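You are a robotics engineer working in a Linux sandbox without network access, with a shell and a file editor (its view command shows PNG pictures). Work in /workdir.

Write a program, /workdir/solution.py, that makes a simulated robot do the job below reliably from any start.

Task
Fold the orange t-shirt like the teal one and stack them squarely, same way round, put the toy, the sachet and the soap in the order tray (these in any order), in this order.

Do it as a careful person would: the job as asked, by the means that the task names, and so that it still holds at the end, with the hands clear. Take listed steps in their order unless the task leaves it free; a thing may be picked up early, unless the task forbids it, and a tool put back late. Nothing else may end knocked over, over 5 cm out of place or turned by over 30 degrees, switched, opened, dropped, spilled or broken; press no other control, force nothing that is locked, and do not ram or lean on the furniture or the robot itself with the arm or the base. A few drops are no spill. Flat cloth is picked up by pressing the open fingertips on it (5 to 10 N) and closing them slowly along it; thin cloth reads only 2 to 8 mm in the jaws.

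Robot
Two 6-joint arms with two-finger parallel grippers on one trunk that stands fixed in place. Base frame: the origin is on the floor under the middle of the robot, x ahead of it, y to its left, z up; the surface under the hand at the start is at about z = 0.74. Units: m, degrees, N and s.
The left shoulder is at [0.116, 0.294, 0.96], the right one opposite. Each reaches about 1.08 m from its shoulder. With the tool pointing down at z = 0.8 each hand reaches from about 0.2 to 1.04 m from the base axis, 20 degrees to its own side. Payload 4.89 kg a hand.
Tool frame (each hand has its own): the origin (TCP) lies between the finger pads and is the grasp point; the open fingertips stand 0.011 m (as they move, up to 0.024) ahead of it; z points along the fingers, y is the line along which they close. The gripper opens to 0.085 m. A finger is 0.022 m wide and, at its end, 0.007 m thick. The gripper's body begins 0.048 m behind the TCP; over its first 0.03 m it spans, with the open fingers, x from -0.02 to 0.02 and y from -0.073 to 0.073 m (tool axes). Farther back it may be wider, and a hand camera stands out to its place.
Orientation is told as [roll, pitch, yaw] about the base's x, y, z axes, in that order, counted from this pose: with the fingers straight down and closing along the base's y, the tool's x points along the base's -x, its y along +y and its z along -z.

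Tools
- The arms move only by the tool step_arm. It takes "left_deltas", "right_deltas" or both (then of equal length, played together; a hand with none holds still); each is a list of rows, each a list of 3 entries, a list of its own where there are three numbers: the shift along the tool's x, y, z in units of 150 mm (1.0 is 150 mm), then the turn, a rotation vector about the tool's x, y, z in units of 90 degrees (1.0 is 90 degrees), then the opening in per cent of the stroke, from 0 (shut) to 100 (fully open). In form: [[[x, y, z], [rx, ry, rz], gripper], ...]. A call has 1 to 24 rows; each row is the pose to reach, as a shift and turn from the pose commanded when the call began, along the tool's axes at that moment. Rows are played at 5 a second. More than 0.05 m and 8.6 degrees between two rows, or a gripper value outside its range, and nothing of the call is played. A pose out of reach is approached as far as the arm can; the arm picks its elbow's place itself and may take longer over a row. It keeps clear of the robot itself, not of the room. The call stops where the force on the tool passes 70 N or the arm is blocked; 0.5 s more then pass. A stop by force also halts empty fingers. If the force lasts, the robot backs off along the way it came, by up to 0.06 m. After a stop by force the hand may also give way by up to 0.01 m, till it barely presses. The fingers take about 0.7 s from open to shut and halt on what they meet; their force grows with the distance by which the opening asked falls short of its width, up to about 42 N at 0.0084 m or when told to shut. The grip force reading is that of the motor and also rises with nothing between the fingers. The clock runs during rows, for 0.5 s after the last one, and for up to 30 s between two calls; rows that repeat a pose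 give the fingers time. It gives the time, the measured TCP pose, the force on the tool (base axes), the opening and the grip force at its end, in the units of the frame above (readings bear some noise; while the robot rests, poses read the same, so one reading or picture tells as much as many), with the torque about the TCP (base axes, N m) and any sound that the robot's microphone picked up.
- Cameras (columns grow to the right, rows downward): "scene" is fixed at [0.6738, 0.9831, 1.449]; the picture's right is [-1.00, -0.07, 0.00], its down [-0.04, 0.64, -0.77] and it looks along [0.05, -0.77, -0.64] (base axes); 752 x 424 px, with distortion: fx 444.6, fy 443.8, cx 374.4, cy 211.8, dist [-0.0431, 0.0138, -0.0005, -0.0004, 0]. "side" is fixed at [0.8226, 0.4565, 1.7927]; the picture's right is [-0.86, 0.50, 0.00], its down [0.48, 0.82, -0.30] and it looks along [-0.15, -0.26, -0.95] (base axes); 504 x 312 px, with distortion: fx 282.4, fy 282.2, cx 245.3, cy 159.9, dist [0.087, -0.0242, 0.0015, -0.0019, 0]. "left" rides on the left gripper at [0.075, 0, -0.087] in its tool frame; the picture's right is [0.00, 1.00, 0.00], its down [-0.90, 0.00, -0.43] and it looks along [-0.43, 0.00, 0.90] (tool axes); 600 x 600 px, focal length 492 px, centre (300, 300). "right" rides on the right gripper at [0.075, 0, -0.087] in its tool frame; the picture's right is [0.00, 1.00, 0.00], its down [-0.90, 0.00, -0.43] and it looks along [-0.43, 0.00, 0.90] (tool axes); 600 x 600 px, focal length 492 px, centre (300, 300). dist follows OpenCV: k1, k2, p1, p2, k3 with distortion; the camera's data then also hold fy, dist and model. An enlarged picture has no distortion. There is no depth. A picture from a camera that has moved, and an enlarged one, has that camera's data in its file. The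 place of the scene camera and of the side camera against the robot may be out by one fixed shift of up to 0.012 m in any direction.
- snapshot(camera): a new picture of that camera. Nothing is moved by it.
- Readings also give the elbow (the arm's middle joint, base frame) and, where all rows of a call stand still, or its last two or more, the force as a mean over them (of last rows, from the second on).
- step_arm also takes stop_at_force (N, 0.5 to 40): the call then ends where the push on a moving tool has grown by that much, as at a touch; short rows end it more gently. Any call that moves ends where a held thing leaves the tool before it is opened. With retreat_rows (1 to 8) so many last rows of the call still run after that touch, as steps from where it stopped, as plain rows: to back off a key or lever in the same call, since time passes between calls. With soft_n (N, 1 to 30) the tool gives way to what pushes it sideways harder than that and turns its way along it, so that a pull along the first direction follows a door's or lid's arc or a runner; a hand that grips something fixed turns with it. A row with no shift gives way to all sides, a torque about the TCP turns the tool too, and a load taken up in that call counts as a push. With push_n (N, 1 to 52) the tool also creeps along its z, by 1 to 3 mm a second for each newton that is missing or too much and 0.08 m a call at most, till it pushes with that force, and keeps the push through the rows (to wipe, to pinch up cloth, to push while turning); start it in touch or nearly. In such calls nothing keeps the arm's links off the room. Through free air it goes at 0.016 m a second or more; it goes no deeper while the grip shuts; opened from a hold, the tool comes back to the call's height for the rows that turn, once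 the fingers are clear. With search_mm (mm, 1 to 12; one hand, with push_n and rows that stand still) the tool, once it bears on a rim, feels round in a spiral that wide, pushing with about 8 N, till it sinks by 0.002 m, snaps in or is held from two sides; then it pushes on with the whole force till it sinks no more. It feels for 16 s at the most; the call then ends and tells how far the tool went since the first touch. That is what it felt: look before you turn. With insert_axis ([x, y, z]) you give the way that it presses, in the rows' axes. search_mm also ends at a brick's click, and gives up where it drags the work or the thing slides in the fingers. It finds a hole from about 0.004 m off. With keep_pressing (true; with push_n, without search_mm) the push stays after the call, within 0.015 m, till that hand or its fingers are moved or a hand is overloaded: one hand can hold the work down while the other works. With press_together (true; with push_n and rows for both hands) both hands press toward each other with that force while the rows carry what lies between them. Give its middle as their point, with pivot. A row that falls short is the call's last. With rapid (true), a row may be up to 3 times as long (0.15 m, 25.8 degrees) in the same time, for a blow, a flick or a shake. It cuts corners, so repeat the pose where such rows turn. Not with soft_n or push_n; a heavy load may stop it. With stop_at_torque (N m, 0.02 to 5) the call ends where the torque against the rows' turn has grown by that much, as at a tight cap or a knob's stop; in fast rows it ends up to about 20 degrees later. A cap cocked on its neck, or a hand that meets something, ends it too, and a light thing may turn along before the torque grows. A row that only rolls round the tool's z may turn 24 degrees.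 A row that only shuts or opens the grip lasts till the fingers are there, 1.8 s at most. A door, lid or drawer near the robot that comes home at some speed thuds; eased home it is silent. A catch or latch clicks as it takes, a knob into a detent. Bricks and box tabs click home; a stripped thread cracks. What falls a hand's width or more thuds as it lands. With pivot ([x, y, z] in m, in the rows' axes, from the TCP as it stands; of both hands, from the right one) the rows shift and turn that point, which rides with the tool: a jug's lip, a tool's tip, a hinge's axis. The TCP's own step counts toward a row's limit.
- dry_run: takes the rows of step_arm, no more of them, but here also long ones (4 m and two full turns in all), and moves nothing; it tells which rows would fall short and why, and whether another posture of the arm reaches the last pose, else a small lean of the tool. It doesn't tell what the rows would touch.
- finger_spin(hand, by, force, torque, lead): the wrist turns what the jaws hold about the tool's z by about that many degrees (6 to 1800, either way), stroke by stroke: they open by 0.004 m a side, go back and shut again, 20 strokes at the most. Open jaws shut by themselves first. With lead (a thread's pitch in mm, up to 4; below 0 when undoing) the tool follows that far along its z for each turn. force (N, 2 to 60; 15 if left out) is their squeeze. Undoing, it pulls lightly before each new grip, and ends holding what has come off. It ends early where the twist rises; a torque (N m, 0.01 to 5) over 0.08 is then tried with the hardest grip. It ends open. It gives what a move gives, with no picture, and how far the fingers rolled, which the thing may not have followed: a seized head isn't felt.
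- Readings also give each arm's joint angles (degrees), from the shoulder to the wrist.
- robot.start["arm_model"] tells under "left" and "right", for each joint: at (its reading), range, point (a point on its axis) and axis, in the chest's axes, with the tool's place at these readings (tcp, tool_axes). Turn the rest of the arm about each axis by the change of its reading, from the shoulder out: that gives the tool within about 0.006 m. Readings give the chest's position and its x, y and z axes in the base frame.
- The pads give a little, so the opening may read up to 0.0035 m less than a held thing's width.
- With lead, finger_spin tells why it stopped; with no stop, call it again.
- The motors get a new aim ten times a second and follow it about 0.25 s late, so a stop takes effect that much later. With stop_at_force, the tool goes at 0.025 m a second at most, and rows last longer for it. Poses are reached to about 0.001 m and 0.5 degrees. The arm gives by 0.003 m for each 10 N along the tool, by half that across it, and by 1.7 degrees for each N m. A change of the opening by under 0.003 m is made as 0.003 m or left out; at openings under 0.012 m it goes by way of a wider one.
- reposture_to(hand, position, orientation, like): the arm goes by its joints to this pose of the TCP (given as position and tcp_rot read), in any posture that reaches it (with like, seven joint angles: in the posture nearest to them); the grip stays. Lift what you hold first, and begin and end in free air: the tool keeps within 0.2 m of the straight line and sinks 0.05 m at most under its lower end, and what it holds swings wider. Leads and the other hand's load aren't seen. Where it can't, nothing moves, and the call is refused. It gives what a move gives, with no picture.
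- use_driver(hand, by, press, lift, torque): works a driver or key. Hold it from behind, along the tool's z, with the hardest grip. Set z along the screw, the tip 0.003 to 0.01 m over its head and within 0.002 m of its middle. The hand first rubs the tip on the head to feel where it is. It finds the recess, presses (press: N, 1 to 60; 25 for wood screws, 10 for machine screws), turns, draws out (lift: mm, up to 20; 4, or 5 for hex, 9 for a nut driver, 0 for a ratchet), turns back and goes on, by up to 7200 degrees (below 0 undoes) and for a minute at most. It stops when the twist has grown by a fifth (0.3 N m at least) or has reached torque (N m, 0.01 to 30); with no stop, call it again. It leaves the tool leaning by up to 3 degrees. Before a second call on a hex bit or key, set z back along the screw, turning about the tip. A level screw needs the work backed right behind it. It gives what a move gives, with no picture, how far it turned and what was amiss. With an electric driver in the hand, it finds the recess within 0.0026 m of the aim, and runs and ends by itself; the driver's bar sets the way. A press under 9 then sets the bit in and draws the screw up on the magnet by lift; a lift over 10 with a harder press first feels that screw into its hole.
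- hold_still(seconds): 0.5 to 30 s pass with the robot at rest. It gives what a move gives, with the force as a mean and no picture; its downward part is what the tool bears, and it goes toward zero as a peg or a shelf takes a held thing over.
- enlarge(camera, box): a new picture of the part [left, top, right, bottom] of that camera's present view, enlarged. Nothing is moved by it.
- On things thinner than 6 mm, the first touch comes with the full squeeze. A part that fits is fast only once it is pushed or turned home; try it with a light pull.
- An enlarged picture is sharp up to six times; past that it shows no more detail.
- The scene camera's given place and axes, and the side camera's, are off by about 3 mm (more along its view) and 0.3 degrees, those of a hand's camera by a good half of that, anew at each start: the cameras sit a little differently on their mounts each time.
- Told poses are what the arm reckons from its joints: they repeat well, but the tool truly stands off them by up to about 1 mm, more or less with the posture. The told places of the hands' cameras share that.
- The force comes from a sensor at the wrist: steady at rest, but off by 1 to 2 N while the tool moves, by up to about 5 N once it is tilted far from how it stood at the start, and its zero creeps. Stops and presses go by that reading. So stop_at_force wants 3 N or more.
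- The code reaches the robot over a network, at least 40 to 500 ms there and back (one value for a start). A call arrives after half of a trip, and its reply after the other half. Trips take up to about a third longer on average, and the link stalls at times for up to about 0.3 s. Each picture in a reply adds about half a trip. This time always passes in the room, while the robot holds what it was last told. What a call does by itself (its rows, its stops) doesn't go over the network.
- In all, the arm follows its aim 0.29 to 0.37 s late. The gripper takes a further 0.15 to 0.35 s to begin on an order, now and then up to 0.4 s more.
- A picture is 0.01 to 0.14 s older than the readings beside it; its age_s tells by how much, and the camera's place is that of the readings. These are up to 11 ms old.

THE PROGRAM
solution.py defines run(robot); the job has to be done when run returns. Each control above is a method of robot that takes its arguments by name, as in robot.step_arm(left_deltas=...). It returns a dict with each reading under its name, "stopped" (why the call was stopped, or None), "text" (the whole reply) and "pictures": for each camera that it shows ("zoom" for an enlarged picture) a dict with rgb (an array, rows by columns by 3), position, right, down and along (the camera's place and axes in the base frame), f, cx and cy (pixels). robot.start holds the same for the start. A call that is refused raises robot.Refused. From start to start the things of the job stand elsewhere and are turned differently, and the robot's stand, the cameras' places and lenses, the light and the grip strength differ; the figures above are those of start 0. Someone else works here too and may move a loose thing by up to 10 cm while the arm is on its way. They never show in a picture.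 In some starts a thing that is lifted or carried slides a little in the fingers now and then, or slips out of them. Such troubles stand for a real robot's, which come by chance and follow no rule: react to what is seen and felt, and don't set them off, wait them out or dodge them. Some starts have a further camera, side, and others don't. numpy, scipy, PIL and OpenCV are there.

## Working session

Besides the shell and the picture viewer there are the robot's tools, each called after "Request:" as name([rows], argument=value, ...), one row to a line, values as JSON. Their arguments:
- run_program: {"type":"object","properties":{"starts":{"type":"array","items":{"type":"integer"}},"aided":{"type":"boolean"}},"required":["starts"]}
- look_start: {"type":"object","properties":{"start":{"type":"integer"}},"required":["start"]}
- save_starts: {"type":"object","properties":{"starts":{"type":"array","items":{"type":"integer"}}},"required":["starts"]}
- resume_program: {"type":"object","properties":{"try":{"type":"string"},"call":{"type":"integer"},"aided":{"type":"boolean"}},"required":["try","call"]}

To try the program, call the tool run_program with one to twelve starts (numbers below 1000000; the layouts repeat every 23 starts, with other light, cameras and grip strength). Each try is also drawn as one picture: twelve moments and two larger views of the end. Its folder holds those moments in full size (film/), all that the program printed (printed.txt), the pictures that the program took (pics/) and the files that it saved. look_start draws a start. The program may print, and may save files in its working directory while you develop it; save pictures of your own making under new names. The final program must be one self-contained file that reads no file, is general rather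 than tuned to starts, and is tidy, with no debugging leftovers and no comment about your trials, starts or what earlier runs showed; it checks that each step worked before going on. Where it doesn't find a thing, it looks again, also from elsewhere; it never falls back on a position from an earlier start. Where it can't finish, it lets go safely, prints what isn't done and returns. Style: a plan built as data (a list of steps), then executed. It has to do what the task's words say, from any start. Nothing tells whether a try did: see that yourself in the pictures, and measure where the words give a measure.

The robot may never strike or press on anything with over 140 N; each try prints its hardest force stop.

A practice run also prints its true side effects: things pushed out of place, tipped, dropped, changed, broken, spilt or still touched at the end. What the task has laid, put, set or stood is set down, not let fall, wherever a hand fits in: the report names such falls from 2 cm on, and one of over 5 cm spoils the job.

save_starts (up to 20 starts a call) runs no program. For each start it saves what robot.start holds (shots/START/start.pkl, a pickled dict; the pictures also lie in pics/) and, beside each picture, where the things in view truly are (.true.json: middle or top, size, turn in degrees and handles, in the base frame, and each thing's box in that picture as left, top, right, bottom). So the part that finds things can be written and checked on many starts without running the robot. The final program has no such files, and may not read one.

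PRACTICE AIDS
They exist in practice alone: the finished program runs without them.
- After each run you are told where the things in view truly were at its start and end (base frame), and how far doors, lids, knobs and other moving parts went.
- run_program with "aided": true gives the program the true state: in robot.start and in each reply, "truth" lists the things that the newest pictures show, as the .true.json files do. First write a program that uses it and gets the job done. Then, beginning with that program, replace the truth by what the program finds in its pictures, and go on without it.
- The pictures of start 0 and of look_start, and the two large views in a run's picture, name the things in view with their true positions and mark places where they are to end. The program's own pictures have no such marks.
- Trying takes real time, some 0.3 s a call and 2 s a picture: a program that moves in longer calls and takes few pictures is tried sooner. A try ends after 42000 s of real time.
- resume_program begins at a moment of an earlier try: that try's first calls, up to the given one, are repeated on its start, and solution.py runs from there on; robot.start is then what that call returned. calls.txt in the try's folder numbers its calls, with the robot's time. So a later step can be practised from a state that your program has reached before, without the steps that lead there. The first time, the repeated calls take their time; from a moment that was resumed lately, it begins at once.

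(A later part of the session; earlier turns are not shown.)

```bash
cd /workdir; for f in src/e_*.py; do echo "#### $f"; cat $f; done
```

```text
#### src/e_open.py


# ---------------------------------------------------------------- opening the shirt

# The shirt's pattern: how far its points lie from the middle line, and how far from the hem.
LENGTH = 0.465
HEM_HALF, CUFF_HALF = 0.173, 0.264
CUFF_RUN = 0.355
FLANK_SLANT = 14.3
FOLD_HALF = 0.102
DRAG_SKEW = 20.0
WORK = Grid((0.15, -0.85), (1.3, 0.35), 0.001)


class Frame:
    """Axes on the table: the run goes along the shirt toward its collar, the reach across it."""

    def __init__(self, origin, along, out):
        self.origin, self.along, self.out = origin, along, out

    def place(self, run, reach):
        return self.origin + run * self.along + reach * self.out

    def read(self, points):
        return (points - self.origin) @ self.along, (points - self.origin) @ self.out


def park(job, hand):
    """A route to where a hand is out of the other's way."""
    return clear_of_table(job.arms, hand) + [(vec(job.near + 0.04, job.left - 0.12 + 0.3 * SIDE[hand], 1.09), tool(), 100)]


def find_pile(job):
    """Measures where the teal shirt lies and which way its collar points."""
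    box, picture = measure(job.arms, "teal", 0.5, job.pile.origin if job.pile else None)
    heading = max((box.yaw + turn for turn in (0, 90, 180, 270)),
                  key=lambda heading: collar_marks(picture, box, heading) + 0.005 * math.cos(math.radians(heading)))
    job.pile = Frame(box.centre, way(heading), across(way(heading)))
    log("PILE", box.centre, heading)
    return box


def find_room(job):
    """Marks out the free part of the table, to the right of the pile."""
    job.arms.hurry({"right": park(job, "right")})
    front, right = find_pile(job).corners().min(0)
    job.edge, job.near, job.left = front - 0.03, max(front + 0.01, 0.48), min(right - 0.06, 0.12)


def look_at_shirt(job, height=0.003):
    """The whole shirt as the right hand sees it from high up."""
    arms, aim = job.arms, vec(min(job.near + 0.05, 0.62), job.left - 0.28)
    others = [aim + vec(0.0, -0.3), aim + vec(-0.12, 0.15)]
    for _ in range(4):
        arms.hurry({"right": clear_of_table(arms, "right") + [(at(aim, TABLE + 0.59), tool(), 100)], "left": park(job, "left")})
        cloth = Cloth(arms.picture("right"), WORK, TABLE + height)
        if cloth.area < 0.008:
            aim = others.pop(0) if others else aim
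        elif cloth.area > 0.05 and abs(cloth.middle()[1] - aim[1]) > 0.09 and -0.6 < cloth.middle()[1] < 0.0:
            aim = vec(aim[0], cloth.middle()[1])
        else:
            break
    if cloth.area < 0.008:
        raise Trouble("the orange shirt is nowhere to be seen")
    log("LOOK area", cloth.area, "print", cloth.print_area() * 1e4)
    return cloth


def look_at_heap(job, cloth):
    """A closer look, for a shirt that lies in a heap."""
    tips = at(cloth.middle() - vec(0.02, 0.0), TABLE + 0.29)
    axes = next((axes for axes in (tipped(0.0, lean * way(outward("right", tips))) for lean in np.arange(0.0, 40.0, 2.5))
                 if reaches("right", tips, axes)), None)
    if axes is None:
        return cloth
    job.arms.hurry({"right": [(tips + 0.02 * UP, axes, 100)], "left": [(vec(0.55, 0.42, 1.08),)]})
    closer = Cloth(job.arms.picture("right"), WORK, TABLE + 0.003)
    return closer if closer.area > 0.6 * cloth.area else cloth


def look_at_pile(job):
    """What the left hand sees of the orange shirt on the pile and round it."""
    arms, centre = job.arms, job.pile.origin
    arms.hurry({"right": [(arms.position["right"] + 0.04 * UP,)] + park(job, "right"),
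                "left": [(at(arms.position["left"], max(arms.position["left"][2], TABLE + 0.28)),)]})
    return Cloth(look_at(arms, centre, 0.5), Grid(centre - 0.25, centre + 0.25, 0.001), PILE_TOP + 0.014)


def lay_in_lane(job):
    """Lifts the cloth that the hands hold and lays it out on the free part of the table."""
    arms, hands = job.arms, holders(job.arms)
    for free in set(HANDS) - set(hands):
        arms.hurry({free: [(arms.position[free] + 0.05 * UP, None, 100), (vec(job.near + 0.05, 0.5 * SIDE[free] - 0.1, 1.1), tool())]})
    span = np.linalg.norm((arms.position["left"] - arms.position["right"])[:2]) if len(hands) == 2 else 0.0
    yaws = {h: outward(h, arms.position[h]) + 9 * SIDE[h] - Posture(h, *arms.pose(h)).roll[0] for h in hands}
    upright = {h: UPRIGHT for h in hands}
    route = {h: [(at(arms.position[h], max(arms.position[h][2], TABLE + 0.3)),)] for h in hands}
    for x, height in ((job.near, 0.42), (min(job.near + 0.38, 0.9), 0.02)):
        tips = bar(vec(x, job.left - 0.25), height, 90, span)
        for h, chosen in holding({h: tips[h] for h in hands}, yaws, upright, upright).items():
            route[h].append(shut_at(tips[h], *chosen))
    arms.move(route, swing=14)


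def fetch(job, cloth):
    """Pinches the shirt with one hand, away from its rim and from the pile's, and brings it to the free part of the table."""
    arms = job.arms
    run, reach = job.pile.read(cloth.grid.xy)
    off_rim = np.abs(np.maximum(np.abs(run) - PILE_HALF[0], np.abs(reach) - PILE_HALF[1]))
    score = np.minimum(ndimage.distance_transform_edt(cloth.mask) * cloth.grid.cell, 0.05) + np.minimum(off_rim, 0.04) + run / 100
    spot = cloth.grid.place(np.unravel_index(np.argmax(score * cloth.mask), score.shape))
    hand = "left" if spot[1] > 0 else "right"
    axes = tipped(*holding({hand: at(spot, TABLE)}, {hand: outward(hand, spot)}, {hand: UPRIGHT}, {hand: UPRIGHT})[hand])
    low = tcp_over(at(spot, TABLE), axes, 50.0)
    arms.hurry({hand: [(low + 0.11 * UP, axes, 50.0)], OTHER[hand]: park(job, OTHER[hand])})
    arms.move({hand: [(low,)]}, stop_at_force=5)
    arms.move({hand: [(None, None, 0.0, 6), (None, None, 0.0)]})
    if not holders(arms):
        raise Trouble("the fingers did not catch the cloth")
    lay_in_lane(job)
    open_hands(arms)


def just_tried(job, *tips):
    return sum(any(np.linalg.norm(tip.point - place) < 0.06 for place in job.tried) for tip in tips)


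def keeps_face(cloth, left, right):
    """Whether the same face stays up when the cloth is dragged away from the robot by these two points."""
    return (cloth.grid.xy[cloth.mask].mean(0) - right) @ across(left - right) > 0


def front_is_up(cloth):
    """The picture on the front shows unless the cloth lies doubled over it."""
    return cloth.print_area() > 0.5e-4 or cloth.area < 0.125


def flank_holds(job, cloth, tips, hand):
    """Cuff and hem corner of one side, the cuff for the given hand; first those that lay the shirt on its front."""
    def merit(pair):
        cuff, hem = pair
        return cuff.quality + hem.quality + 2 * (keeps_face(cloth, cuff.point, hem.point) != front_is_up(cloth))

    flanks = [(a, b) for a, b in itertools.permutations(tips, 2) if cloth.area > 0.10
              and min(a.quality, b.quality) > 0.15 and just_tried(job, a, b) < 2 and cloth.is_flank(a, b)]
    for cuff, hem in sorted(flanks, key=merit, reverse=True):
        yield "drape" if hand == "left" else "flank", {hand: cuff, OTHER[hand]: hem}


def shoulder_holds(job, cloth, tips, hand):
    """A cuff, for the given hand, and the far collar point."""
    pairs = [(a, b) for a, b in itertools.permutations(tips, 2) if just_tried(job, a, b) < 2 and cloth.is_shoulders(a, b)]
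    for cuff, collar in sorted(pairs, key=lambda pair: -pair[0].quality - pair[1].quality):
        yield "shoulders", {hand: cuff, OTHER[hand]: collar}


def corner_holds(job, cloth, tips):
    """Any two corners: the crisper, the farther apart and the more on one side of the cloth, the better."""
    def merit(pair):
        a, b = pair
        return (sum(min(t.quality, 0.45) / 0.45 for t in pair) + 5 * min(np.linalg.norm(a.point - b.point), 0.3)
                - 40 * cloth.area * cloth.overhang(a.point, b.point) - (0.0, 0.1, 1.0)[just_tried(job, a, b)]
                - abs(wrap(bearing(a.point - b.point) - 90)) / 600 - (a.point[0] + b.point[0]) / 4)

    pairs = [(a, b) for a, b in itertools.permutations(tips, 2) if np.linalg.norm(a.point - b.point) > 0.14]
    for left, right in sorted(pairs, key=merit, reverse=True):
        yield "corners", {"left": left, "right": right}


def choose_hold(job, cloth):
    """The most useful pair of corners that both hands can take, and how far each hand is then to turn; or None."""
    tips = [tip for tip in cloth.tips() if tip.point[0] > job.edge]
    log("tips", [(np.round(t.point, 3).tolist(), round(t.angle), round(float(t.quality), 2)) for t in tips])
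    for kind, corners in itertools.chain(flank_holds(job, cloth, tips, "left"), shoulder_holds(job, cloth, tips, "left"),
                                         shoulder_holds(job, cloth, tips, "right"), flank_holds(job, cloth, tips, "right"),
                                         corner_holds(job, cloth, tips)):
        pinches = {h: CornerPinch(corners[h].point, corners[h].out, 0.015, 40.0) for h in HANDS}
        heading = heading_of(spots_of(pinches))
        if abs(heading - 90) > 120:
            continue
        if kind == "drape":
            slant = -FLANK_SLANT if keeps_face(cloth, corners["left"].point, corners["right"].point) else FLANK_SLANT
            turns = {h: 84 + slant - heading for h in HANDS}
        else:
            turns = {h: 90 - heading if kind == "flank" else wrap(90 * SIDE[h] - bearing(pinches[h].out)) for h in HANDS}
        if plan_pinches(pinches, turns):
            log("HOLD", kind, [p.point.round(3).tolist() for p in pinches.values()], [round(p.yaw) for p in pinches.values()], turns)
            return kind, pinches, turns
    return None


def spread(job, hold, turns, kind):
    """Lifts the shirt, draws it taut between the hands and lays it out away from the robot."""
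    depth = 0.45 if kind == "shoulders" else 0.42
    y = job.left - (0.25 if kind == "shoulders" else 0.30)
    end = vec(min(job.near + depth - 0.03, 0.97), y)
    start = vec(end[0] - depth - 0.09, y)
    hold.swing_to(bar(start, depth, 90, max(np.linalg.norm(hold.grips["left"] - hold.grips["right"]) - 0.02, 0.2)), turns, swing=14)
    hold.carry(bar(start, depth, 90, 0.6), stop_at_force=3.5)
    span = np.linalg.norm(np.subtract(*hold.tips().values())) - 0.015
    log("taut", span)
    hold.carry(bar(start + vec(0.01, 0.0), depth - 0.02, 90, span), bar((start + end) / 2, depth / 2, 90, span), bar(end, 0.011, 90, span))
    hold.let_go()
    job.tried = [tips[:2] for tips in bar(end, 0.0, 90, span).values()]


def drape(job, hold, turns):
    """Lays the shirt out by one side, collar to the left, and brings that side back over it, which makes the first fold.

    It is dragged aslant, toward its hem, so that the collar trails and comes to lie flat."""
    frame = Frame(vec(job.near + FOLD_HALF + CUFF_HALF, job.left - LENGTH - 0.015), way(90), way(0))
    run = {"left": CUFF_RUN - 0.004, "right": 0.008}
    flap = {"left": CUFF_HALF - FOLD_HALF - 0.014, "right": HEM_HALF - FOLD_HALF - 0.011}
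    flat = {h: frame.place(run[h], flap[h]) for h in HANDS}

    def dragged(height, short, skew):
        pull = way(-skew)
        higher = {h: (flat[h] - flat["left"]) @ pull for h in HANDS}
        return {h: at(flat[h] - (short + 0.6 * higher[h]) * pull, TABLE + height + higher[h]) for h in HANDS}

    def folded(part, height):
        return {h: at(frame.place(run[h], -part * (flap[h] + 0.005)), TABLE + 0.013 + height * flap[h]) for h in HANDS}

    hold.swing_to(dragged(0.53, 0.66, DRAG_SKEW), turns, swing=14)
    hold.carry(*(dragged(height, short, DRAG_SKEW) for height, short in ((0.40, 0.51), (0.27, 0.32), (0.14, 0.15))), dragged(0.14, 0.11, 0))
    hold.carry(folded(0.0, 0.8), folded(0.55, 0.52), folded(0.9, 0.18), folded(1.0, 0.0), step=0.035)
    hold.let_go()
    job.tried = [tips[:2] for tips in folded(1.0, 0.0).values()]
    job.frame = frame


def lay_out(job):
    """Takes the shirt by the best two corners that show and lays it out; by cuff and hem, that makes the first fold too."""
    job.frame = None
    if job.near_pile:
        cloth = look_at_pile(job)
        job.near_pile = np.sum(cloth.mask & (cloth.grid.xy[..., 1] > job.left + 0.04)) * cloth.grid.cell ** 2 > 0.003
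        if job.near_pile:
            return fetch(job, cloth)
    cloth = look_at_shirt(job)
    chosen = choose_hold(job, look_at_heap(job, cloth) if cloth.area < 0.055 else cloth)
    if chosen is None:
        return fetch(job, cloth)
    kind, pinches, turns = chosen
    job.tried = [pinch.point for pinch in pinches.values()]
    hold = take(job.arms, pinches, 2)
    return drape(job, hold, turns) if kind == "drape" else spread(job, hold, turns, kind)
```

```bash
cd /workdir; for f in src/f_*.py src/g_*.py src/h_*.py; do echo "#### $f"; cat $f; done
```

```text
#### src/f_fold.py


# ---------------------------------------------------------------- folding and stacking

HEM_BITE, FOLD_BITE = 0.028, 0.03
HEM_BEYOND = 0.008
CUFF_SLACK = 0.03


def along_far_fold(cloth, frame):
    """The frame set on the far fold and the hem as they lie, and how far that fold strays from a straight line."""
    run, _ = frame.read(cloth.rim)
    origin, along, stray = cloth.side(frame.origin, frame.along, frame.out, run.min() + 0.05, run.max() - 0.07)
    frame = Frame(origin, along, -across(along))
    run, reach = frame.read(cloth.rim)
    hem = (run < run.min() + 0.06) & (reach < -0.04) & (reach > -0.17)
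    if not hem.any():
        raise Trouble("the hem is not where it should be")
    frame.origin = frame.place(np.median(run[hem]), 0.0)
    return frame, stray


def lies_ready(job):
    """Whether the shirt lies on its front, straight, with the far side folded in as far as it should be."""
    if job.frame is None:
        return False
    cloth = job.cloth = look_at_shirt(job)
    frame, stray = along_far_fold(cloth, job.frame)
    collar = cloth.collar(frame.along)
    cuff = frame.read(cloth.farthest(-frame.out))
    hem = frame.read(cloth.farthest(-frame.out - frame.along))
    log("READY stray", stray, "collar", None if collar is None else np.array(frame.read(collar)).T.ravel(), "cuff", np.array(cuff), "hem", np.array(hem), "moved", np.array(job.frame.read(frame.origin)), "turn", wrap(bearing(frame.along) - bearing(job.frame.along)))
    if collar is None or cloth.print_area() > 2e-4:
        return False
    runs, reaches_ = frame.read(collar)
    job.frame, job.half = frame, -reaches_.mean()
    return (stray < 0.02 and abs(runs.mean() - LENGTH) < 0.025 and np.ptp(runs) < 0.035 and abs(job.half - FOLD_HALF) < 0.018
            and abs(cuff[1] + job.half + CUFF_HALF) < 0.04 and abs(hem[1] + FOLD_HALF + HEM_HALF) < 0.04 and abs(hem[0]) < 0.045)


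def corner_pinch(cloth, direction, tilt):
    """A pinch at the corner that stands out most in a direction."""
    point = cloth.farthest(direction)
    tips = [tip for tip in cloth.tips() if np.linalg.norm(tip.point - point) < 0.015]
    point, out = (tips[0].point, tips[0].out) if tips else (point, unit(direction))
    return CornerPinch(point, out, 0.015 if tilt == 0 else 0.017, 38.0, tilt)


def take_at(arms, choices, turn=0.0):
    """Takes the cloth with the first pair of pinches that the arms can reach."""
    for pinches in choices:
        if plan_pinches(pinches, {h: turn for h in HANDS}):
            return take(arms, pinches, 3)
    raise Trouble("the edges of the shirt cannot be reached")


def read_grips(frame, hold):
    """Run and reach of each hand's grip."""
    return (dict(zip(HANDS, both)) for both in frame.read(np.array([hold.grips[h] for h in HANDS])))


def fold_near_side(job):
    """Draws the shirt smooth and toward the robot by its near cuff and hem corner, then folds that side in."""
    cloth, frame = job.cloth, job.frame
    hold = take_at(job.arms, ({"left": corner_pinch(cloth, 0.2 * frame.along - frame.out, tilt),
                               "right": corner_pinch(cloth, -frame.along - frame.out, tilt)} for tilt in (25, 0)))
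    runs, grips = read_grips(frame, hold)
    runs["right"] = min(runs["right"], 0.018)
    fold = -np.clip(2 * job.half, 0.2, 0.208) - 0.005
    shift = max(0.04, frame.place(0.0, fold)[0] - max(job.edge + 0.055, 0.505))
    hold.carry(*({h: at(frame.place(runs[h], grips[h] - drawn), TABLE + height) for h in HANDS}
                 for drawn, height in ((0.008, 0.016), (shift, 0.02))), step=0.03)
    flap = {h: fold - grips[h] for h in HANDS}
    slack, rest = {"left": CUFF_SLACK, "right": 0.004}, {"left": 0.018, "right": 0.008}

    def folded(part, height):
        return {h: at(frame.place(runs[h], fold - shift + part * flap[h] - max(part, 0.0) * slack[h]),
                      TABLE + rest[h] + height * flap[h]) for h in HANDS}

    hold.carry(folded(-0.6, 0.5), folded(0.0, 0.75), folded(0.55, 0.52), folded(0.9, 0.18), folded(1.0, 0.0), step=0.035, lean=-30 * frame.out)
    hold.let_go(0.012 * frame.out)
    log("NEAR fold", fold, "shift", shift)


def lies_square(job, height, length):
    """Whether the shirt lies with two straight sides, as wide as the pile and of this length; sets the frame in its middle."""
    cloth = job.cloth = look_at_shirt(job, height)
    frame = job.frame
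    run, _ = frame.read(cloth.rim)
    far, near = (cloth.side(frame.origin, frame.along, out, run.min() + 0.04, run.max() - 0.06) for out in (frame.out, -frame.out))
    along = unit(far[1] + near[1])
    frame = Frame((far[0] + near[0]) / 2, along, -across(along))
    run, reach = frame.read(cloth.rim)
    frame.origin = frame.place((run.min() + run.max()) / 2, 0.0)
    widths = np.array([np.subtract(*sides_near(cloth, frame, end)) @ frame.out for end in (-along, along)])
    log("SQUARE length", np.ptp(run), "widths", widths, "all", np.ptp(reach), "stray", far[2], near[2], "fill", cloth.area / (np.ptp(run) * np.ptp(reach)), "at", frame.origin, bearing(along), "collar", None if cloth.collar(along) is None else np.array(frame.read(cloth.collar(along))).T.ravel())
    square = (abs(np.ptp(run) - length) < 0.03 and np.abs(widths - 2 * FOLD_HALF).max() < 0.028 and np.ptp(reach) < 0.245
              and max(far[2], near[2]) < 0.018 and cloth.area > 0.8 * np.ptp(run) * np.ptp(reach) and cloth.print_area() < 2e-4)
    if square:
        job.frame, job.length = frame, np.ptp(run)
    return square


def lies_as_strip(job):
    return lies_square(job, 0.008, LENGTH + 0.012)


def lies_as_packet(job):
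    return lies_square(job, 0.014, LENGTH / 2)


def sides_near(cloth, frame, end):
    """The points of the far and of the near side that stand out most, a little way from one end."""
    band = cloth.rim[np.abs(cloth.rim @ end - (cloth.rim @ end).max() + 0.06) < 0.03]
    return band[np.argmax(band @ frame.out)], band[np.argmin(band @ frame.out)]


def end_pinches(cloth, frame, far_hand, bite, thickness, tilt):
    """Pinches of the end that lies opposite the collar, a little way in from its two sides."""
    far, near = sides_near(cloth, frame, -frame.along)
    return {far_hand: EdgePinch(cloth, far - 0.028 * frame.out, -frame.along, bite, thickness, tilt),
            OTHER[far_hand]: EdgePinch(cloth, near + 0.028 * frame.out, -frame.along, bite, thickness, tilt)}


def fold_in_half(job):
    """Takes the strip by its hem and lays the hem on the collar."""
    cloth, frame = job.cloth, job.frame
    collar = cloth.collar(frame.along)
    goal = (job.length / 2 - 0.008 if collar is None else frame.read(collar)[0].mean()) + HEM_BEYOND - HEM_BITE + 0.003
    hold = take_at(job.arms, (end_pinches(cloth, frame, "right", HEM_BITE, 0.004, tilt) for tilt in (20, 6, 0, -8)))
    runs, grips = read_grips(frame, hold)
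    aside = frame.read(sum(sides_near(cloth, frame, frame.along)) / 2)[1] - np.mean(list(grips.values()))

    def station(part, height):
        return {h: at(frame.place(runs[h] + part * (goal - runs[h]), grips[h] + part * aside), TABLE + height) for h in HANDS}

    hold.carry(station(0.02, 0.035), station(0.2, 0.12), station(0.5, 0.17), station(0.78, 0.125), station(0.95, 0.055), station(1.0, 0.018),
               step=0.04, lean=UPRIGHT)
    hold.let_go(0.012 * frame.along)


def stack(job):
    """Takes the packet by its fold, turns it while it hangs and lays it on the pile with its other face up."""
    cloth, frame = job.cloth, job.frame
    find_pile(job)
    pile, turn = job.pile, wrap(bearing(job.pile.along) - bearing(-frame.along))
    hold = take_at(job.arms, (end_pinches(cloth, frame, "left", FOLD_BITE, 0.009, tilt) for tilt in (10, 20, 0)), turn)
    runs, grips = read_grips(frame, hold)
    hang, top = job.length / 2 - np.mean(list(runs.values())), PILE_TOP - TABLE

    def station(where, ahead, height):
        return {h: at(where.place(runs[h] + ahead, grips[h]), TABLE + height) for h in HANDS}

    hold.carry(station(frame, 0.0, 0.035), station(frame, 0.2 * hang, 0.55 * hang), station(frame, 0.6 * hang, hang + top + 0.02),
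               step=0.04, lean=UPRIGHT)
    job.near_pile = True
    target = Frame(pile.place(-0.006, 0.0), pile.along, pile.out)
    hold.swing_to(station(target, hang + 0.045, top + hang + 0.03), {h: turn for h in HANDS}, step=0.04)
    log("SEEN", job.arms.picture("scene")["f"])
    hold.carry(station(target, hang + 0.005, top + hang - 0.015), station(target, 0.6 * hang, top + 0.65 * hang),
               station(target, 0.3 * hang, top + 0.38 * hang), station(target, 0.1 * hang, top + 0.16 * hang),
               station(target, 0.0, top + 0.012), step=0.03)
    hold.let_go(-0.04 * pile.along)


def lies_on_pile(job):
    """Whether the shirt covers the pile edge to edge, with the picture on its front showing."""
    if not job.near_pile:
        return False
    cloth = look_at_pile(job)
    if cloth.rim is None:
        return False
    run, reach = job.pile.read(cloth.rim)
    edges = np.array([[-run.min(), -reach.min()], [run.max(), reach.max()]])
    teal = np.sum(coloured(cloth.rgb, "teal") & ~cloth.mask) * cloth.grid.cell ** 2
    log("STACKED run", run.min(), run.max(), "reach", reach.min(), reach.max(), "size", edges.sum(0), "fill", cloth.area / np.prod(edges.sum(0)), "teal", teal, "print", cloth.print_area() * 1e4, job.arms.picture("scene")["f"])
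    return (np.abs(edges - PILE_HALF).max() < 0.027 and np.abs(edges.mean(0) - PILE_HALF).max() < 0.016
            and cloth.area > 0.78 * np.prod(edges.sum(0)) and teal < 0.009 and cloth.print_area() > 0.002)
#### src/g_things.py


# ---------------------------------------------------------------- small things into the tray

# Where in the tray each of the goods is wanted, from its middle: away from the robot, and to the left.
GOODS = {"soap": (0.034, -0.003), "sachet": (-0.035, 0.034), "toy": (-0.028, -0.041)}
TRAY_FLOOR = 0.004
TRAY_HALF = 0.072
CARRY_HEIGHT = 0.046
GRIP_HEIGHT = 0.005


class Tray:
    """The order tray; its first axis is the one that points away from the robot."""

    def __init__(self, box, heading):
        self.centre, self.heading = box.centre, heading + wrap(box.yaw - heading, 90)
        self.axes = np.array([way(self.heading), across(way(self.heading))])

    def inside(self, points):
        return (np.asarray(points) - self.centre) @ self.axes.T

    def outside(self, place):
        return self.centre + np.asarray(place) @ self.axes

    def holds(self, box):
        return box is not None and np.abs(self.inside(box.corners())).max() < TRAY_HALF + 0.008

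    def free_place(self, name, wish, others):
        """The place nearest to the wish with room for a thing and for the fingers at its sides."""
        grid = Grid((-0.1, -0.1), (0.1, 0.1), 0.001)
        free = (np.abs(grid.xy).max(2) < TRAY_HALF).astype(np.uint8)
        for box in others:
            cv2.fillConvexPoly(free, grid.index(self.inside(box.corners()))[:, ::-1].round().astype(np.int32), 0)
        room = ndimage.distance_transform_edt(free) * grid.cell
        length, width = SHAPES[name][:2]
        run, aside = np.abs(np.mgrid[-40:41, -40:41]) * grid.cell
        shape = (run <= length / 2) & (aside <= width / 2) | (run <= 0.02) & (aside <= width / 2 + 0.008)
        room = cv2.erode(room.astype(np.float32), shape.astype(np.uint8))
        score = np.minimum(room, 0.006) - 0.03 * np.linalg.norm(grid.xy - wish, axis=2)
        return grid.place(np.unravel_index(np.argmax(score), grid.shape))


def lean_for(xy, yaw, least=0.0):
    """The least lean with which the left hand reaches down to a place, and how far behind it the fingers grip."""
    for lean in np.arange(least, 46.0, 2.5):
        behind = 0.017 * np.clip((lean - 10) / 15, 0, 1)
        axes, tips = tool(yaw, lean), at(xy - behind * way(yaw), TABLE + 0.01)
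        if all(reaches("left", tips - 0.022 * axes[:, 2] + rise * UP, axes) for rise in (0.0, CARRY_HEIGHT)):
            break
    return lean, behind


def survey_tray(job):
    """Looks into the tray; returns the footprints of the goods that lie in it."""
    box, picture = measure(job.arms, "tray", 0.30, job.tray.centre if job.tray else None)
    job.tray = Tray(box, job.tray.heading if job.tray else outward("left", box.centre))
    boxes = {name: find_box(picture, name, 0.5, TABLE + TRAY_FLOOR) for name in GOODS}
    return {name: box for name, box in boxes.items() if job.tray.holds(box)}


def hover_over(job, name, lean, behind):
    """Brings the open hand over a thing, following it if it has moved; returns its middle, its heading and tool axes."""
    arms, box = job.arms, search(job.arms, name, job.tray.centre - vec(0.15, 0.0))
    for _ in range(5):
        ahead = outward("left", box.centre)
        yaw = ahead + wrap(box.yaw - ahead, 180)
        axes = tool(yaw, lean_for(box.centre, yaw, lean)[0])
        spot = box.centre - behind * way(yaw)
        arms.hurry({"left": [(tcp_over(at(spot, TABLE + 0.085), axes, 100), axes, 100)]})
        seen = find_box(arms.picture("left"), name, 0.3)
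        if seen and np.linalg.norm(seen.centre - box.centre) < 0.012 and abs(wrap(seen.yaw - yaw, 180)) < 8:
            yaw += wrap(seen.yaw - yaw, 180)
            return seen.centre, yaw, tool(yaw, lean_for(box.centre, yaw, lean)[0])
        box = seen or search(arms, name, box.centre)
    raise Trouble("the %s does not stay in view" % name)


def squeezes(arms, force=1.0):
    """Whether the left hand holds one of the goods."""
    return arms.width["left"] > 0.01 and arms.reply["left_grasp_force"] > force


def pick_up(job, name, lean, behind):
    """Grips a thing no harder than needed and lifts it; returns where its near bottom edge is in tool axes."""
    arms, (length, width) = job.arms, SHAPES[name][:2]
    centre, yaw, axes = hover_over(job, name, lean, behind)
    low = tcp_over(at(centre - behind * way(yaw), TABLE + GRIP_HEIGHT), axes, 100 * width / STROKE)
    job.way_back = (low, axes)
    arms.move({"left": [(low + 0.03 * UP, axes, 100 * (width + 0.013) / STROKE, 4), (None, None, None, 2)]})
    if arms.move({"left": [(low,)]}, stop_at_force=6):
        raise Trouble("the fingers met something beside the %s" % name)
    for asked in np.arange(width - 0.003, 0.012, -0.0035):
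        arms.move({"left": [(None, None, 100 * asked / STROKE)]})
        if squeezes(arms, 6.0):
            arms.move({"left": [(low + CARRY_HEIGHT * UP, None, None, 3)]})
            break
    if not squeezes(arms) or arms.position["left"][2] < low[2] + CARRY_HEIGHT / 2:
        raise Trouble("the %s did not come up" % name)
    return axes.T @ (at(centre - length / 2 * way(yaw), TABLE) - low)


def put_back(job):
    """Brings the thing that the left hand holds back to where it was taken."""
    arms, (low, axes) = job.arms, job.way_back
    arms.move({"left": [(at(arms.position["left"], low[2] + CARRY_HEIGHT),), (low + CARRY_HEIGHT * UP, axes)]}, step=0.03)
    arms.move({"left": [(low + 0.001 * UP,)]}, stop_at_force=4)


def set_down(job, name, place, lean, heel):
    """Carries the held thing low over the rim and lowers it to the tray's floor."""
    arms, tray = job.arms, job.tray
    axes = tool(tray.heading, lean)
    low = at(tray.outside(place - vec(SHAPES[name][0] / 2, 0.0)), TABLE + TRAY_FLOOR + 0.001) - axes @ heel
    arms.move({"left": [(low + (CARRY_HEIGHT - TRAY_FLOOR) * UP, axes)]}, step=0.03)
    if not squeezes(arms):
        raise Trouble("the %s slipped out of the fingers" % name)
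    arms.move({"left": [(low,)]}, stop_at_force=4)
    if arms.position["left"][2] > low[2] + 0.012:
        raise Trouble("the %s met something on its way into the tray" % name)
    open_hands(arms, ["left"])


def put_in_tray(job, name):
    job.arms.hurry({"right": park(job, "right")})
    inside = survey_tray(job)
    if name not in inside:
        place = job.tray.free_place(name, vec(*GOODS[name]), inside.values())
        lean, behind = lean_for(job.tray.outside(place), job.tray.heading)
        log("PLACE", name, place, lean, behind, job.tray.centre, job.tray.heading, list(inside))
        set_down(job, name, place, lean, pick_up(job, name, min(lean, 10.0), behind))


def lies_in_tray(job, name):
    return name in survey_tray(job)
#### src/h_plan.py


# ---------------------------------------------------------------- the plan

Step = namedtuple("Step", "words act check needs_last tries")


class Job:
    """The arms, and what has been found out about the scene."""

    def __init__(self, robot):
        self.arms = Arms(robot)
        self.mishaps = (Trouble, robot.Refused)
        self.edge, self.near, self.left = 0.42, 0.48, 0.12      # the free part of the table, until it is measured
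        self.pile = self.tray = self.cloth = self.frame = None
        self.half = self.length = self.way_back = None
        self.tried, self.near_pile = [], False


def build_plan():
    shirt = [
        Step("find the teal shirt", find_room, lambda job: job.pile is not None, False, 3),
        Step("lay the orange shirt on its front and fold its far side in", lay_out, lies_ready, True, 20),
        Step("fold its near side in", fold_near_side, lies_as_strip, True, 5),
        Step("fold it in half", fold_in_half, lies_as_packet, True, 5),
        Step("stack it on the teal shirt", stack, lies_on_pile, True, 4),
    ]
    goods = [Step("put the %s in the tray" % name, partial(put_in_tray, name=name), partial(lies_in_tray, name=name), False, 8)
             for name in GOODS]
    return shirt + goods


def let_go_safely(job):
    """Sets down whatever the hands hold and draws them back."""
    arms = job.arms
    try:
        if any(arms.position[h][2] > PILE_TOP + 0.06 for h in holders(arms)):
            lay_in_lane(job)
        elif squeezes(arms) and not holders(arms):
            put_back(job)
    except job.mishaps as trouble:
        print("while letting go: %s" % trouble)
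    open_hands(arms)


def worked(job, step):
    try:
        return step.check(job)
    except job.mishaps as trouble:
        print("%s: %s" % (step.words, trouble))
        log("CHECK", trouble)
        return False


def execute(job, plan):
    """Does and checks step after step; after a failure it goes on from the last result that holds. Returns what isn't done."""
    tries, done, index = [step.tries for step in plan], [False] * len(plan), 0
    while index < len(plan):
        step = plan[index]
        if tries[index] == 0 or step.needs_last and not done[index - 1]:
            index += 1
            continue
        tries[index] -= 1
        log("STEP", index, step.words)
        try:
            step.act(job)
        except job.mishaps as trouble:
            print("%s: %s" % (step.words, trouble))
            log("TROUBLE", trouble)
            let_go_safely(job)
        done[index] = worked(job, step)
        if done[index]:
            index += 1
        elif tries[index]:
            while plan[index].needs_last and not worked(job, plan[index - 1]):
                index -= 1
                done[index] = False
    return [step.words for step, finished in zip(plan, done) if not finished]


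def run(robot):
    job = Job(robot)
    undone = execute(job, build_plan())
    job.arms.hurry({h: park(job, h) for h in HANDS})
    print("not done: " + "; ".join(undone) if undone else "all done")
```

```bash
cd /workdir; for f in dev/devkit.py dev/e8.py dev/m5.py dev/mock.py dev/build.sh dev/tops.py dev/zc.py dev/stk.py dev/tile.py; do echo "#### $f"; cat $f; done
```

```text
#### dev/devkit.py


# development helpers: logging wrapper round the robot
import time, os, re, pickle, traceback
START = int(re.search(r'start(\d+)', os.getcwd()).group(1)) if 'start' in os.getcwd() else -1
EDGES = {0: .42, 1: .57, 2: .22, 3: .52, 4: .37, 5: .27, 6: .47, 7: .37, 8: .37, 9: .42, 10: .47, 11: .42}
def log(*a):
    with open('log.txt', 'a') as f:
        print(*[np.round(x, 3) if isinstance(x, (np.ndarray, float, np.floating)) else x for x in a], file=f)
class Logged:
    def __init__(self, robot):
        self._r = robot; self.start = robot.start; self.Refused = robot.Refused; self.n = 0; self.t0 = time.time(); self.truth = robot.start.get('truth'); self.t = 0
    def __getattr__(self, name):
        f = getattr(self._r, name)
        def call(**k):
            t0 = time.time(); r = f(**k); self.n += 1
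            self.t = r.get('t') or self.t
            if r.get('truth'): self.truth = r['truth']
            if name == 'step_arm':
                rows = len(k.get('left_deltas') or k.get('right_deltas'))
                s = ' | '.join(f"{h[0]} {np.round(r[h+'_position'],3).tolist()} {[round(x) for x in r[h+'_tcp_rot']]} F{r[h+'_contact_force']} w{r[h+'_width']} g{r[h+'_grasp_force']}" for h in ('left', 'right') if h + '_deltas' in k)
                extra = [l for l in r['text'].split('\n') if l.strip() and not re.match(r'(t:|left_|right_|chest|left joints|right joints)', l)]
                log(f"[{self.n}] {rows}r t={r['t']} real={time.time()-t0:.0f} {s} {'STOP ' + r['stopped'][:90] if r['stopped'] else ''} {extra if extra and not r['stopped'] else ''}".replace(', ', ','))
            elif name in ('snapshot', 'enlarge'):
                log(f"[{self.n}] {name} {k.get('camera')} t={r.get('t')} real={time.time()-t0:.0f}")
                if k.get('camera') in ('scene', 'right'): self.say()
            elif name != 'dry_run':
                log(f"[{self.n}] {name} real={time.time()-t0:.0f} {r['text'][:300]}")
            return r
        return call
    def thing(self, name='orange t-shirt'):
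        for t in self.truth or []:
            if t['name'] == name: return t
    def say(self):
        t = self.thing()
        if t: log('   TRUTH', t.get('own_corners'), 'neck', t.get('neck'), 'open', t.get('lies_open'), 'top', t.get('top_z'))
#### dev/e8.py
DRAG_SKEW = (12.0, 18.0, 24.0, 30.0)[START % 4]
CUFF_SLACK = (0.03, 0.02, 0.012)[START % 3]
_run = run
def run(robot):
    log('VARIANT', DRAG_SKEW, CUFF_SLACK)
    if 'mock' in os.getcwd(): GOODS.clear()
    try: _run(Logged(robot))
    except Exception:
        log(traceback.format_exc()); print('EXC')
#### dev/m5.py
# whole pipeline on a kinematic mock with drawn pictures
import sys; sys.path.insert(0,'/workdir/dev')
from mock import *
import cv2,re
def camera(m,h):
    a=m.a[h]; n=lambda v:np.array(v)/np.linalg.norm(v)
    return dict(position=m.p[h]+a@np.array([0.075,0,-0.087]),right=a@np.array([0,1.,0]),down=a@n([-.9,0,-.43]),along=a@n([-.43,0,.9]),f=492.,cx=300.,cy=300.,rgb=np.full((600,600,3),170,np.uint8))
def draw(ns,p,poly,z,col):
    poly=np.vstack([np.linspace(a,b,8,endpoint=False) for a,b in zip(poly,np.roll(poly,-1,0))])
    u,v,d=ns['project'](p,np.c_[poly,np.full(len(poly),z)]); k=d>0.02
    if k.sum()>2: cv2.fillPoly(p['rgb'],[np.clip(np.c_[u,v][k]*8,-1e5,1e5).astype(np.int32)],col,cv2.LINE_AA,3)
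half=[(0.445,0),(0.451,0.035),(0.465,0.056),(0.415,0.17),(0.36,0.264),(0.267,0.218),(0.28,0.178),(0,0.173)]
def shirt(far=1,near=1):
    def side(f): return half if f else half[:3]+[(0.445,0.102),(0,0.102)]
    return np.array(side(far)+[(t,-l) for t,l in side(near)[:0:-1]])
def main(st):
    ns=setup(st); S=dict(poly=None,stage='heap')
    way,across,vec=ns['way'],ns['across'],ns['vec']
    def wrapf(name,after):
        f=ns[name]
        def g(*a,**k):
            r=f(*a,**k); after(*a); return r
        ns[name]=g
    def put(P,o,a,n): S['poly']=o+P[:,:1]*a+P[:,1:]*n
    def after_spread(J,hold,turns,kind):
        L,R=J.released; J.R._r.taut=0.32
        if kind=='corners':
            a=way(90); put(shirt(0,1)*[1,1],L-0.465*a-0.056*way(0),a,way(0)); S['stage']='r1'
            P=np.array(half[:3]+[(0,0.056)]+[(t,-l) for t,l in half[:0:-1]]); put(P,L-0.465*a-0.056*way(0),a,way(0))
        else:
            a=way(18); n=way(108); put(shirt(1,0),L-0.35*a-0.25*n,a,n); S['stage']='r2'
    wrapf('spread',after_spread)
    def after_drape(J,hold,cuff): f=J.frame; S['f']=(f.origin-0.102*f.out,f.along,f.out); put(shirt(0,1),*S['f']); S['stage']='d'
    wrapf('drape',after_drape)
    lg=ns['Hold'].let_go
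    def let_go(hold,*a):
        o,al,n=S.get('f',(0,0,0)); T=hold.tips(); lg(hold,*a)
        if S['stage']=='d':
            sh=0.102-0.08-(T['right'][:2]-o)@n*1.0-0.102-0.0+0.005
            S['f']=(o+((T['right'][:2]-o)@n+0.045)*n,al,n); put(shirt(0,0),*S['f']); S['stage']='strip'
        elif S['stage']=='strip':
            P=shirt(0,0); P[:,0]=np.maximum(P[:,0],0.232); P=np.array([(0.232,-.102),(0.232,.102),(.465,.102),(.465,-.102)]); put(P,*S['f']); S['stage']='packet'
        elif S['stage']=='packet': S['stage']='stacked'
    ns['Hold'].let_go=let_go
    def pic(m,cam):
        if cam=='scene': return camera(m,'left')
        p=camera(m,cam); th={t['name']:t for t in m.start['truth']}
        def rect(t,l,w,yaw):
            c=np.array(t.get('centre',t.get('top'))[:2]); a=way(yaw)*l/2; b=across(way(yaw))*w/2; return np.array([c+a+b,c+a-b,c-a-b,c-a+b])
        t=th['folded teal t-shirt']; draw(ns,p,rect(t,.23,.205,t['yaw']+90),0.771,(40,130,130))
        if S['poly'] is None:
            c=np.array(th['orange t-shirt']['centre'][:2]); S['poly']=c+np.array([(0.1,0.1),(0.05,-0.02),(-0.02,-0.1),(-0.1,-0.05),(-0.05,0.08)])
        if S['stage']=='stacked': draw(ns,p,rect(t,.23,.205,t['yaw']+90),0.79,(200,100,40)); return p
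        draw(ns,p,S['poly'],0.743,(200,100,40))
        if S['stage'] in('r1','r2'): c=S['poly'].mean(0); draw(ns,p,c+0.02*np.array([(1,1),(1,-1),(-1,-1),(-1,1)]),0.743,(230,230,230))
        return p
    m=Mock(st,pic,ns); ns['run'](m)
    L=[l for l in open('log.txt') if not l.startswith(('DRY','   TR'))]
    if len(sys.argv)==2: print(''.join(l[:230].rstrip()+'\n' for l in L if 'snapshot' not in l))
    else:
        for l in L:
            if l.startswith(('STEP',)): print(l.split()[1],end='; ')
            if l.startswith('pinch'): print(l[l.find('yaw'):].strip().replace('lean ','').replace('yaw ',''),end='; ')
            if 'REACH' in l or 'GAP' in l: print('\n  ',l[:12],l[l.rfind("['"):].strip()[:120])
            if l.startswith(('TROUBLE','HOLD')) or 'Error' in l or 'File' in l: print(re.sub(r'\[\[.*\]\]','',l.strip())[:70],end='; ')
        print('\n==',st,round(m.t))
for st in map(int,sys.argv[1:]): main(st)
#### dev/mock.py
"""kinematic stand-in for the robot; pictures come from a callback"""
import sys,os,pickle,json,glob,numpy as np
from scipy.spatial.transform import Rotation as Ro
sys.path.insert(0,'/workdir/dev'); from vis0 import load
DOWN=np.diag([-1.,1,-1])
class Mock:
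    class Refused(Exception): pass
    def __init__(s,start,pic,ns):
        s.start=pickle.load(open(f'/workdir/shots/{start}/start.pkl','rb')); s.pic=pic; s.ns=ns
        th={}
        for f in glob.glob(f'/workdir/shots/{start}/pics/*.true.json'):
            for t in json.load(open(f))['things']: th[t['name']]=t
        s.start['truth']=list(th.values()); s.t=0
        s.p={h:np.array(s.start[h+'_position']) for h in('left','right')}
        s.a={h:Ro.from_euler('xyz',s.start[h+'_tcp_rot'],degrees=True).as_matrix()@DOWN for h in s.p}
        s.o={h:100 for h in s.p}
    def reply(s,**k):
        r=dict(stopped=None,text='',t=round(s.t,1),pictures={},truth=s.start['truth']); r.update(k)
        for h in s.p:
            r[h+'_position']=s.p[h].round(4).tolist(); r[h+'_tcp_rot']=Ro.from_matrix(s.a[h]@DOWN).as_euler('xyz',degrees=True).tolist()
            r[h+'_width']=max(0.004,round(s.o[h]*0.00085,4)); r[h+'_contact_force']=[0,0,0]; r[h+'_grasp_force']=20
        return r
    def dry_run(s,**k): return s.reply()
    def hold_still(s,seconds): s.t+=seconds; return s.reply()
    def step_arm(s,left_deltas=None,right_deltas=None,rapid=False,stop_at_force=None,**k):
        D={h:d for h,d in(('left',left_deltas),('right',right_deltas)) if d}
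        n=len(list(D.values())[0]); assert 1<=n<=24 and all(len(d)==n for d in D.values())
        p0={h:s.p[h].copy() for h in D}; a0={h:s.a[h].copy() for h in D}; warn=[]; stopped=None
        for i in range(n):
            for h,d in D.items():
                p=p0[h]+a0[h]@np.array(d[i][0])*0.15; a=a0[h]@Ro.from_rotvec(np.array(d[i][1])*90,degrees=True).as_matrix()
                m=3 if rapid else 1
                assert np.linalg.norm(p-s.p[h])<=0.05*m and np.degrees(Ro.from_matrix(s.a[h].T@a).magnitude())<=8.6*m,('row too long',h,i)
                s.p[h],s.a[h],s.o[h]=p,a,d[i][2]
                P=s.ns['Posture'](h,p,a,s.o[h]); st,ro=P.stretch[0],P.roll[0]; low=(P.balls[0,6:,2]-P.RADII[6:]).min()-0.74
                if st>0.815 or st<0.2 or abs(ro)>172 or low<0.008: warn.append(f'REACH {h} row {i} {st:.3f} {low:.3f} {ro:.0f}')
            g=s.ns['gap_between'](*[s.ns['Posture'](h,s.p[h],s.a[h],s.o[h]).balls[0] for h in('left','right')])
            if g<0.015: warn.append(f'GAP row {i} {g:.3f}')
            if stop_at_force and len(D)==2 and np.linalg.norm(s.p['left']-s.p['right'])>getattr(s,'taut',0.44): stopped='force'; break
        s.t+=0.2*n+0.8
        return s.reply(text='\n'.join(warn[:3]),stopped=stopped)
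    def snapshot(s,camera):
        s.t+=0.3
        return s.reply(pictures={camera:s.pic(s,camera)})
def setup(start):
    d=f'/tmp/mock/000_start{start}'; os.makedirs(d,exist_ok=True); os.chdir(d)
    if os.path.exists('log.txt'): os.remove('log.txt')
    ns={}; exec(compile(open('/workdir/solution.py').read(),'solution.py','exec'),ns); return ns
#### dev/build.sh
#!/bin/bash
# build.sh experiment.py : core + devkit + experiment
cd /workdir; cat src/[a-y]_*.py dev/devkit.py "$1" > solution.py; python3 -m py_compile solution.py && date
#### dev/tops.py
# tops.py RUN cols px last starts... : the last few top views of each start
exec(open('/workdir/dev/vt.py').read())
run=sys.argv[1]; cols=int(sys.argv[2]); px=int(sys.argv[3]); sel=eval('slice('+sys.argv[4]+')'); ims=[]
G=Grid((0.2,-0.8),(1.3,0.6),0.001)
for s in sys.argv[5:]:
    d=f'/workdir/runs/{run}_start{s}'
    fs=[f for f in sorted(glob.glob(d+'/pics/*_right.png'))[1:] if json.load(open(f[:-3]+'json')).get('position',[0,0,0])[2]>1.33]
    for f in fs[sel]:
        c=Cloth(load(f),G,0.746)
        if c.rim is None: continue
        im,to=show(c,0.56,px=px); text(im,f'{s}:{f[-13:-10]} {c.area:.3f}',(4,14),(0,0,255),0.5)
        for x in np.arange(0.2,1.3,0.1):
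            for y in np.arange(-0.8,0.6,0.1): cv2.drawMarker(im,to((x,y)),(255,0,0),cv2.MARKER_CROSS,5,1)
            text(im,f'{x:.1f}',(2,to((x,0))[1]))
        for y in np.arange(-0.8,0.6,0.1): text(im,f'{y:.1f}',(to((0,y))[0]-10,px-4))
        ims.append(im)
tile(ims,'/workdir/dev/t.png',cols,px)
#### dev/zc.py
# zc.py RUN cols px size start:pic ... : zoom on the collar end
exec(open('/workdir/dev/vt.py').read())
run=sys.argv[1]; cols=int(sys.argv[2]); px=int(sys.argv[3]); size=float(sys.argv[4]); ims=[]
G=Grid((0.2,-0.8),(1.3,0.6),0.0007)
for a in sys.argv[5:]:
    s,n=a.split(':'); c=Cloth(load(f'/workdir/runs/{run}_start{s}/pics/{n}_right.png'),G,0.746)
    ctr=vec(c.rim[:,0].max()-size/2+0.03, c.rim[:,1].max()-size/2+0.04)
    im,to=show(c,size,ctr,px=px); im=np.clip(im*(200/np.percentile(im[...,2],80)),0,255).astype(np.uint8); text(im,a,(4,14),(0,0,255),0.5); ims.append(im)
tile(ims,'/workdir/dev/t.png',cols,px)
#### dev/stk.py
# stk.py RUN cols px starts... : strip, packet and stacked views
exec(open('/workdir/dev/vt.py').read())
run=sys.argv[1]; cols=int(sys.argv[2]); px=int(sys.argv[3]); ims=[]
G=Grid((0.1,-0.7),(1.2,0.8),0.001)
def marks(im,to):
    for x in np.arange(0.2,1.3,0.1):
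        for y in np.arange(-0.8,0.8,0.1): cv2.drawMarker(im,to((x,y)),(255,0,0),cv2.MARKER_CROSS,5,1)
        text(im,f'{x:.1f}',(2,to((x,0))[1]))
    for y in np.arange(-0.8,0.8,0.1): text(im,f'{y:.1f}',(to((0,y))[0]-10,px-4))
for s in sys.argv[4:]:
    d=f'/workdir/runs/{run}_start{s}'; L=open(d+'/log.txt').read().split('\n')
    cnt={'left':0,'right':0,'scene':0}; last={}; want=[]
    for l in L:
        m=re.match(r'\[\d+\] snapshot (\w+)',l)
        if m: cnt[m.group(1)]+=1
        if l.startswith('STEP fold_near'): want.append(('right',cnt['right'],0.745,0.56))
        if l.startswith('STRIP'): want.append(('right',cnt['right'],0.748,0.56))
        if l.startswith('PACKET'): want.append(('right',cnt['right'],0.755,0.36))
        if l.startswith('STACKED') and want[-1][0]!='left': want.append(('left',cnt['left'],0.795,0.36))
    for k in range(4):
        if k>=len(want): ims.append(np.zeros((px,px,3),np.uint8)); continue
        cam,n,z,size=want[k]; f=sorted(glob.glob(d+f'/pics/*_{cam}.png'))[n]
        c=Cloth(load(f),G,z); im,to=show(c,size,px=px); text(im,f'{s}:{f.split("/")[-1][:3]} {c.area:.3f}',(4,14),(0,0,255),0.5); marks(im,to); ims.append(im)
tile(ims,'/workdir/dev/t.png',cols,px)
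#### dev/tile.py
import sys,cv2,numpy as np
def tile(paths,out,cols=3,w=600,h=None):
    ims=[]
    for p in paths:
        im=cv2.imread(p) if isinstance(p,str) else p
        s=w/im.shape[1]
        im=cv2.resize(im,None,fx=s,fy=s,interpolation=cv2.INTER_AREA if s<1 else cv2.INTER_CUBIC)
        if isinstance(p,str): cv2.putText(im,'/'.join(p.split('/')[-3::2]),(5,18),0,0.55,(0,0,255),2)
        ims.append(im)
    H=max(i.shape[0] for i in ims)
    ims=[np.pad(i,((0,H-i.shape[0]),(0,max(0,w-i.shape[1])),(0,0)))[:,:w] for i in ims]
    while len(ims)%cols: ims.append(np.zeros_like(ims[0]))
    cv2.imwrite(out,np.vstack([np.hstack(ims[i:i+cols]) for i in range(0,len(ims),cols)]))
if __name__=='__main__':
    tile(sys.argv[3:],'/workdir/dev/t.png',int(sys.argv[1]),int(sys.argv[2]))
```

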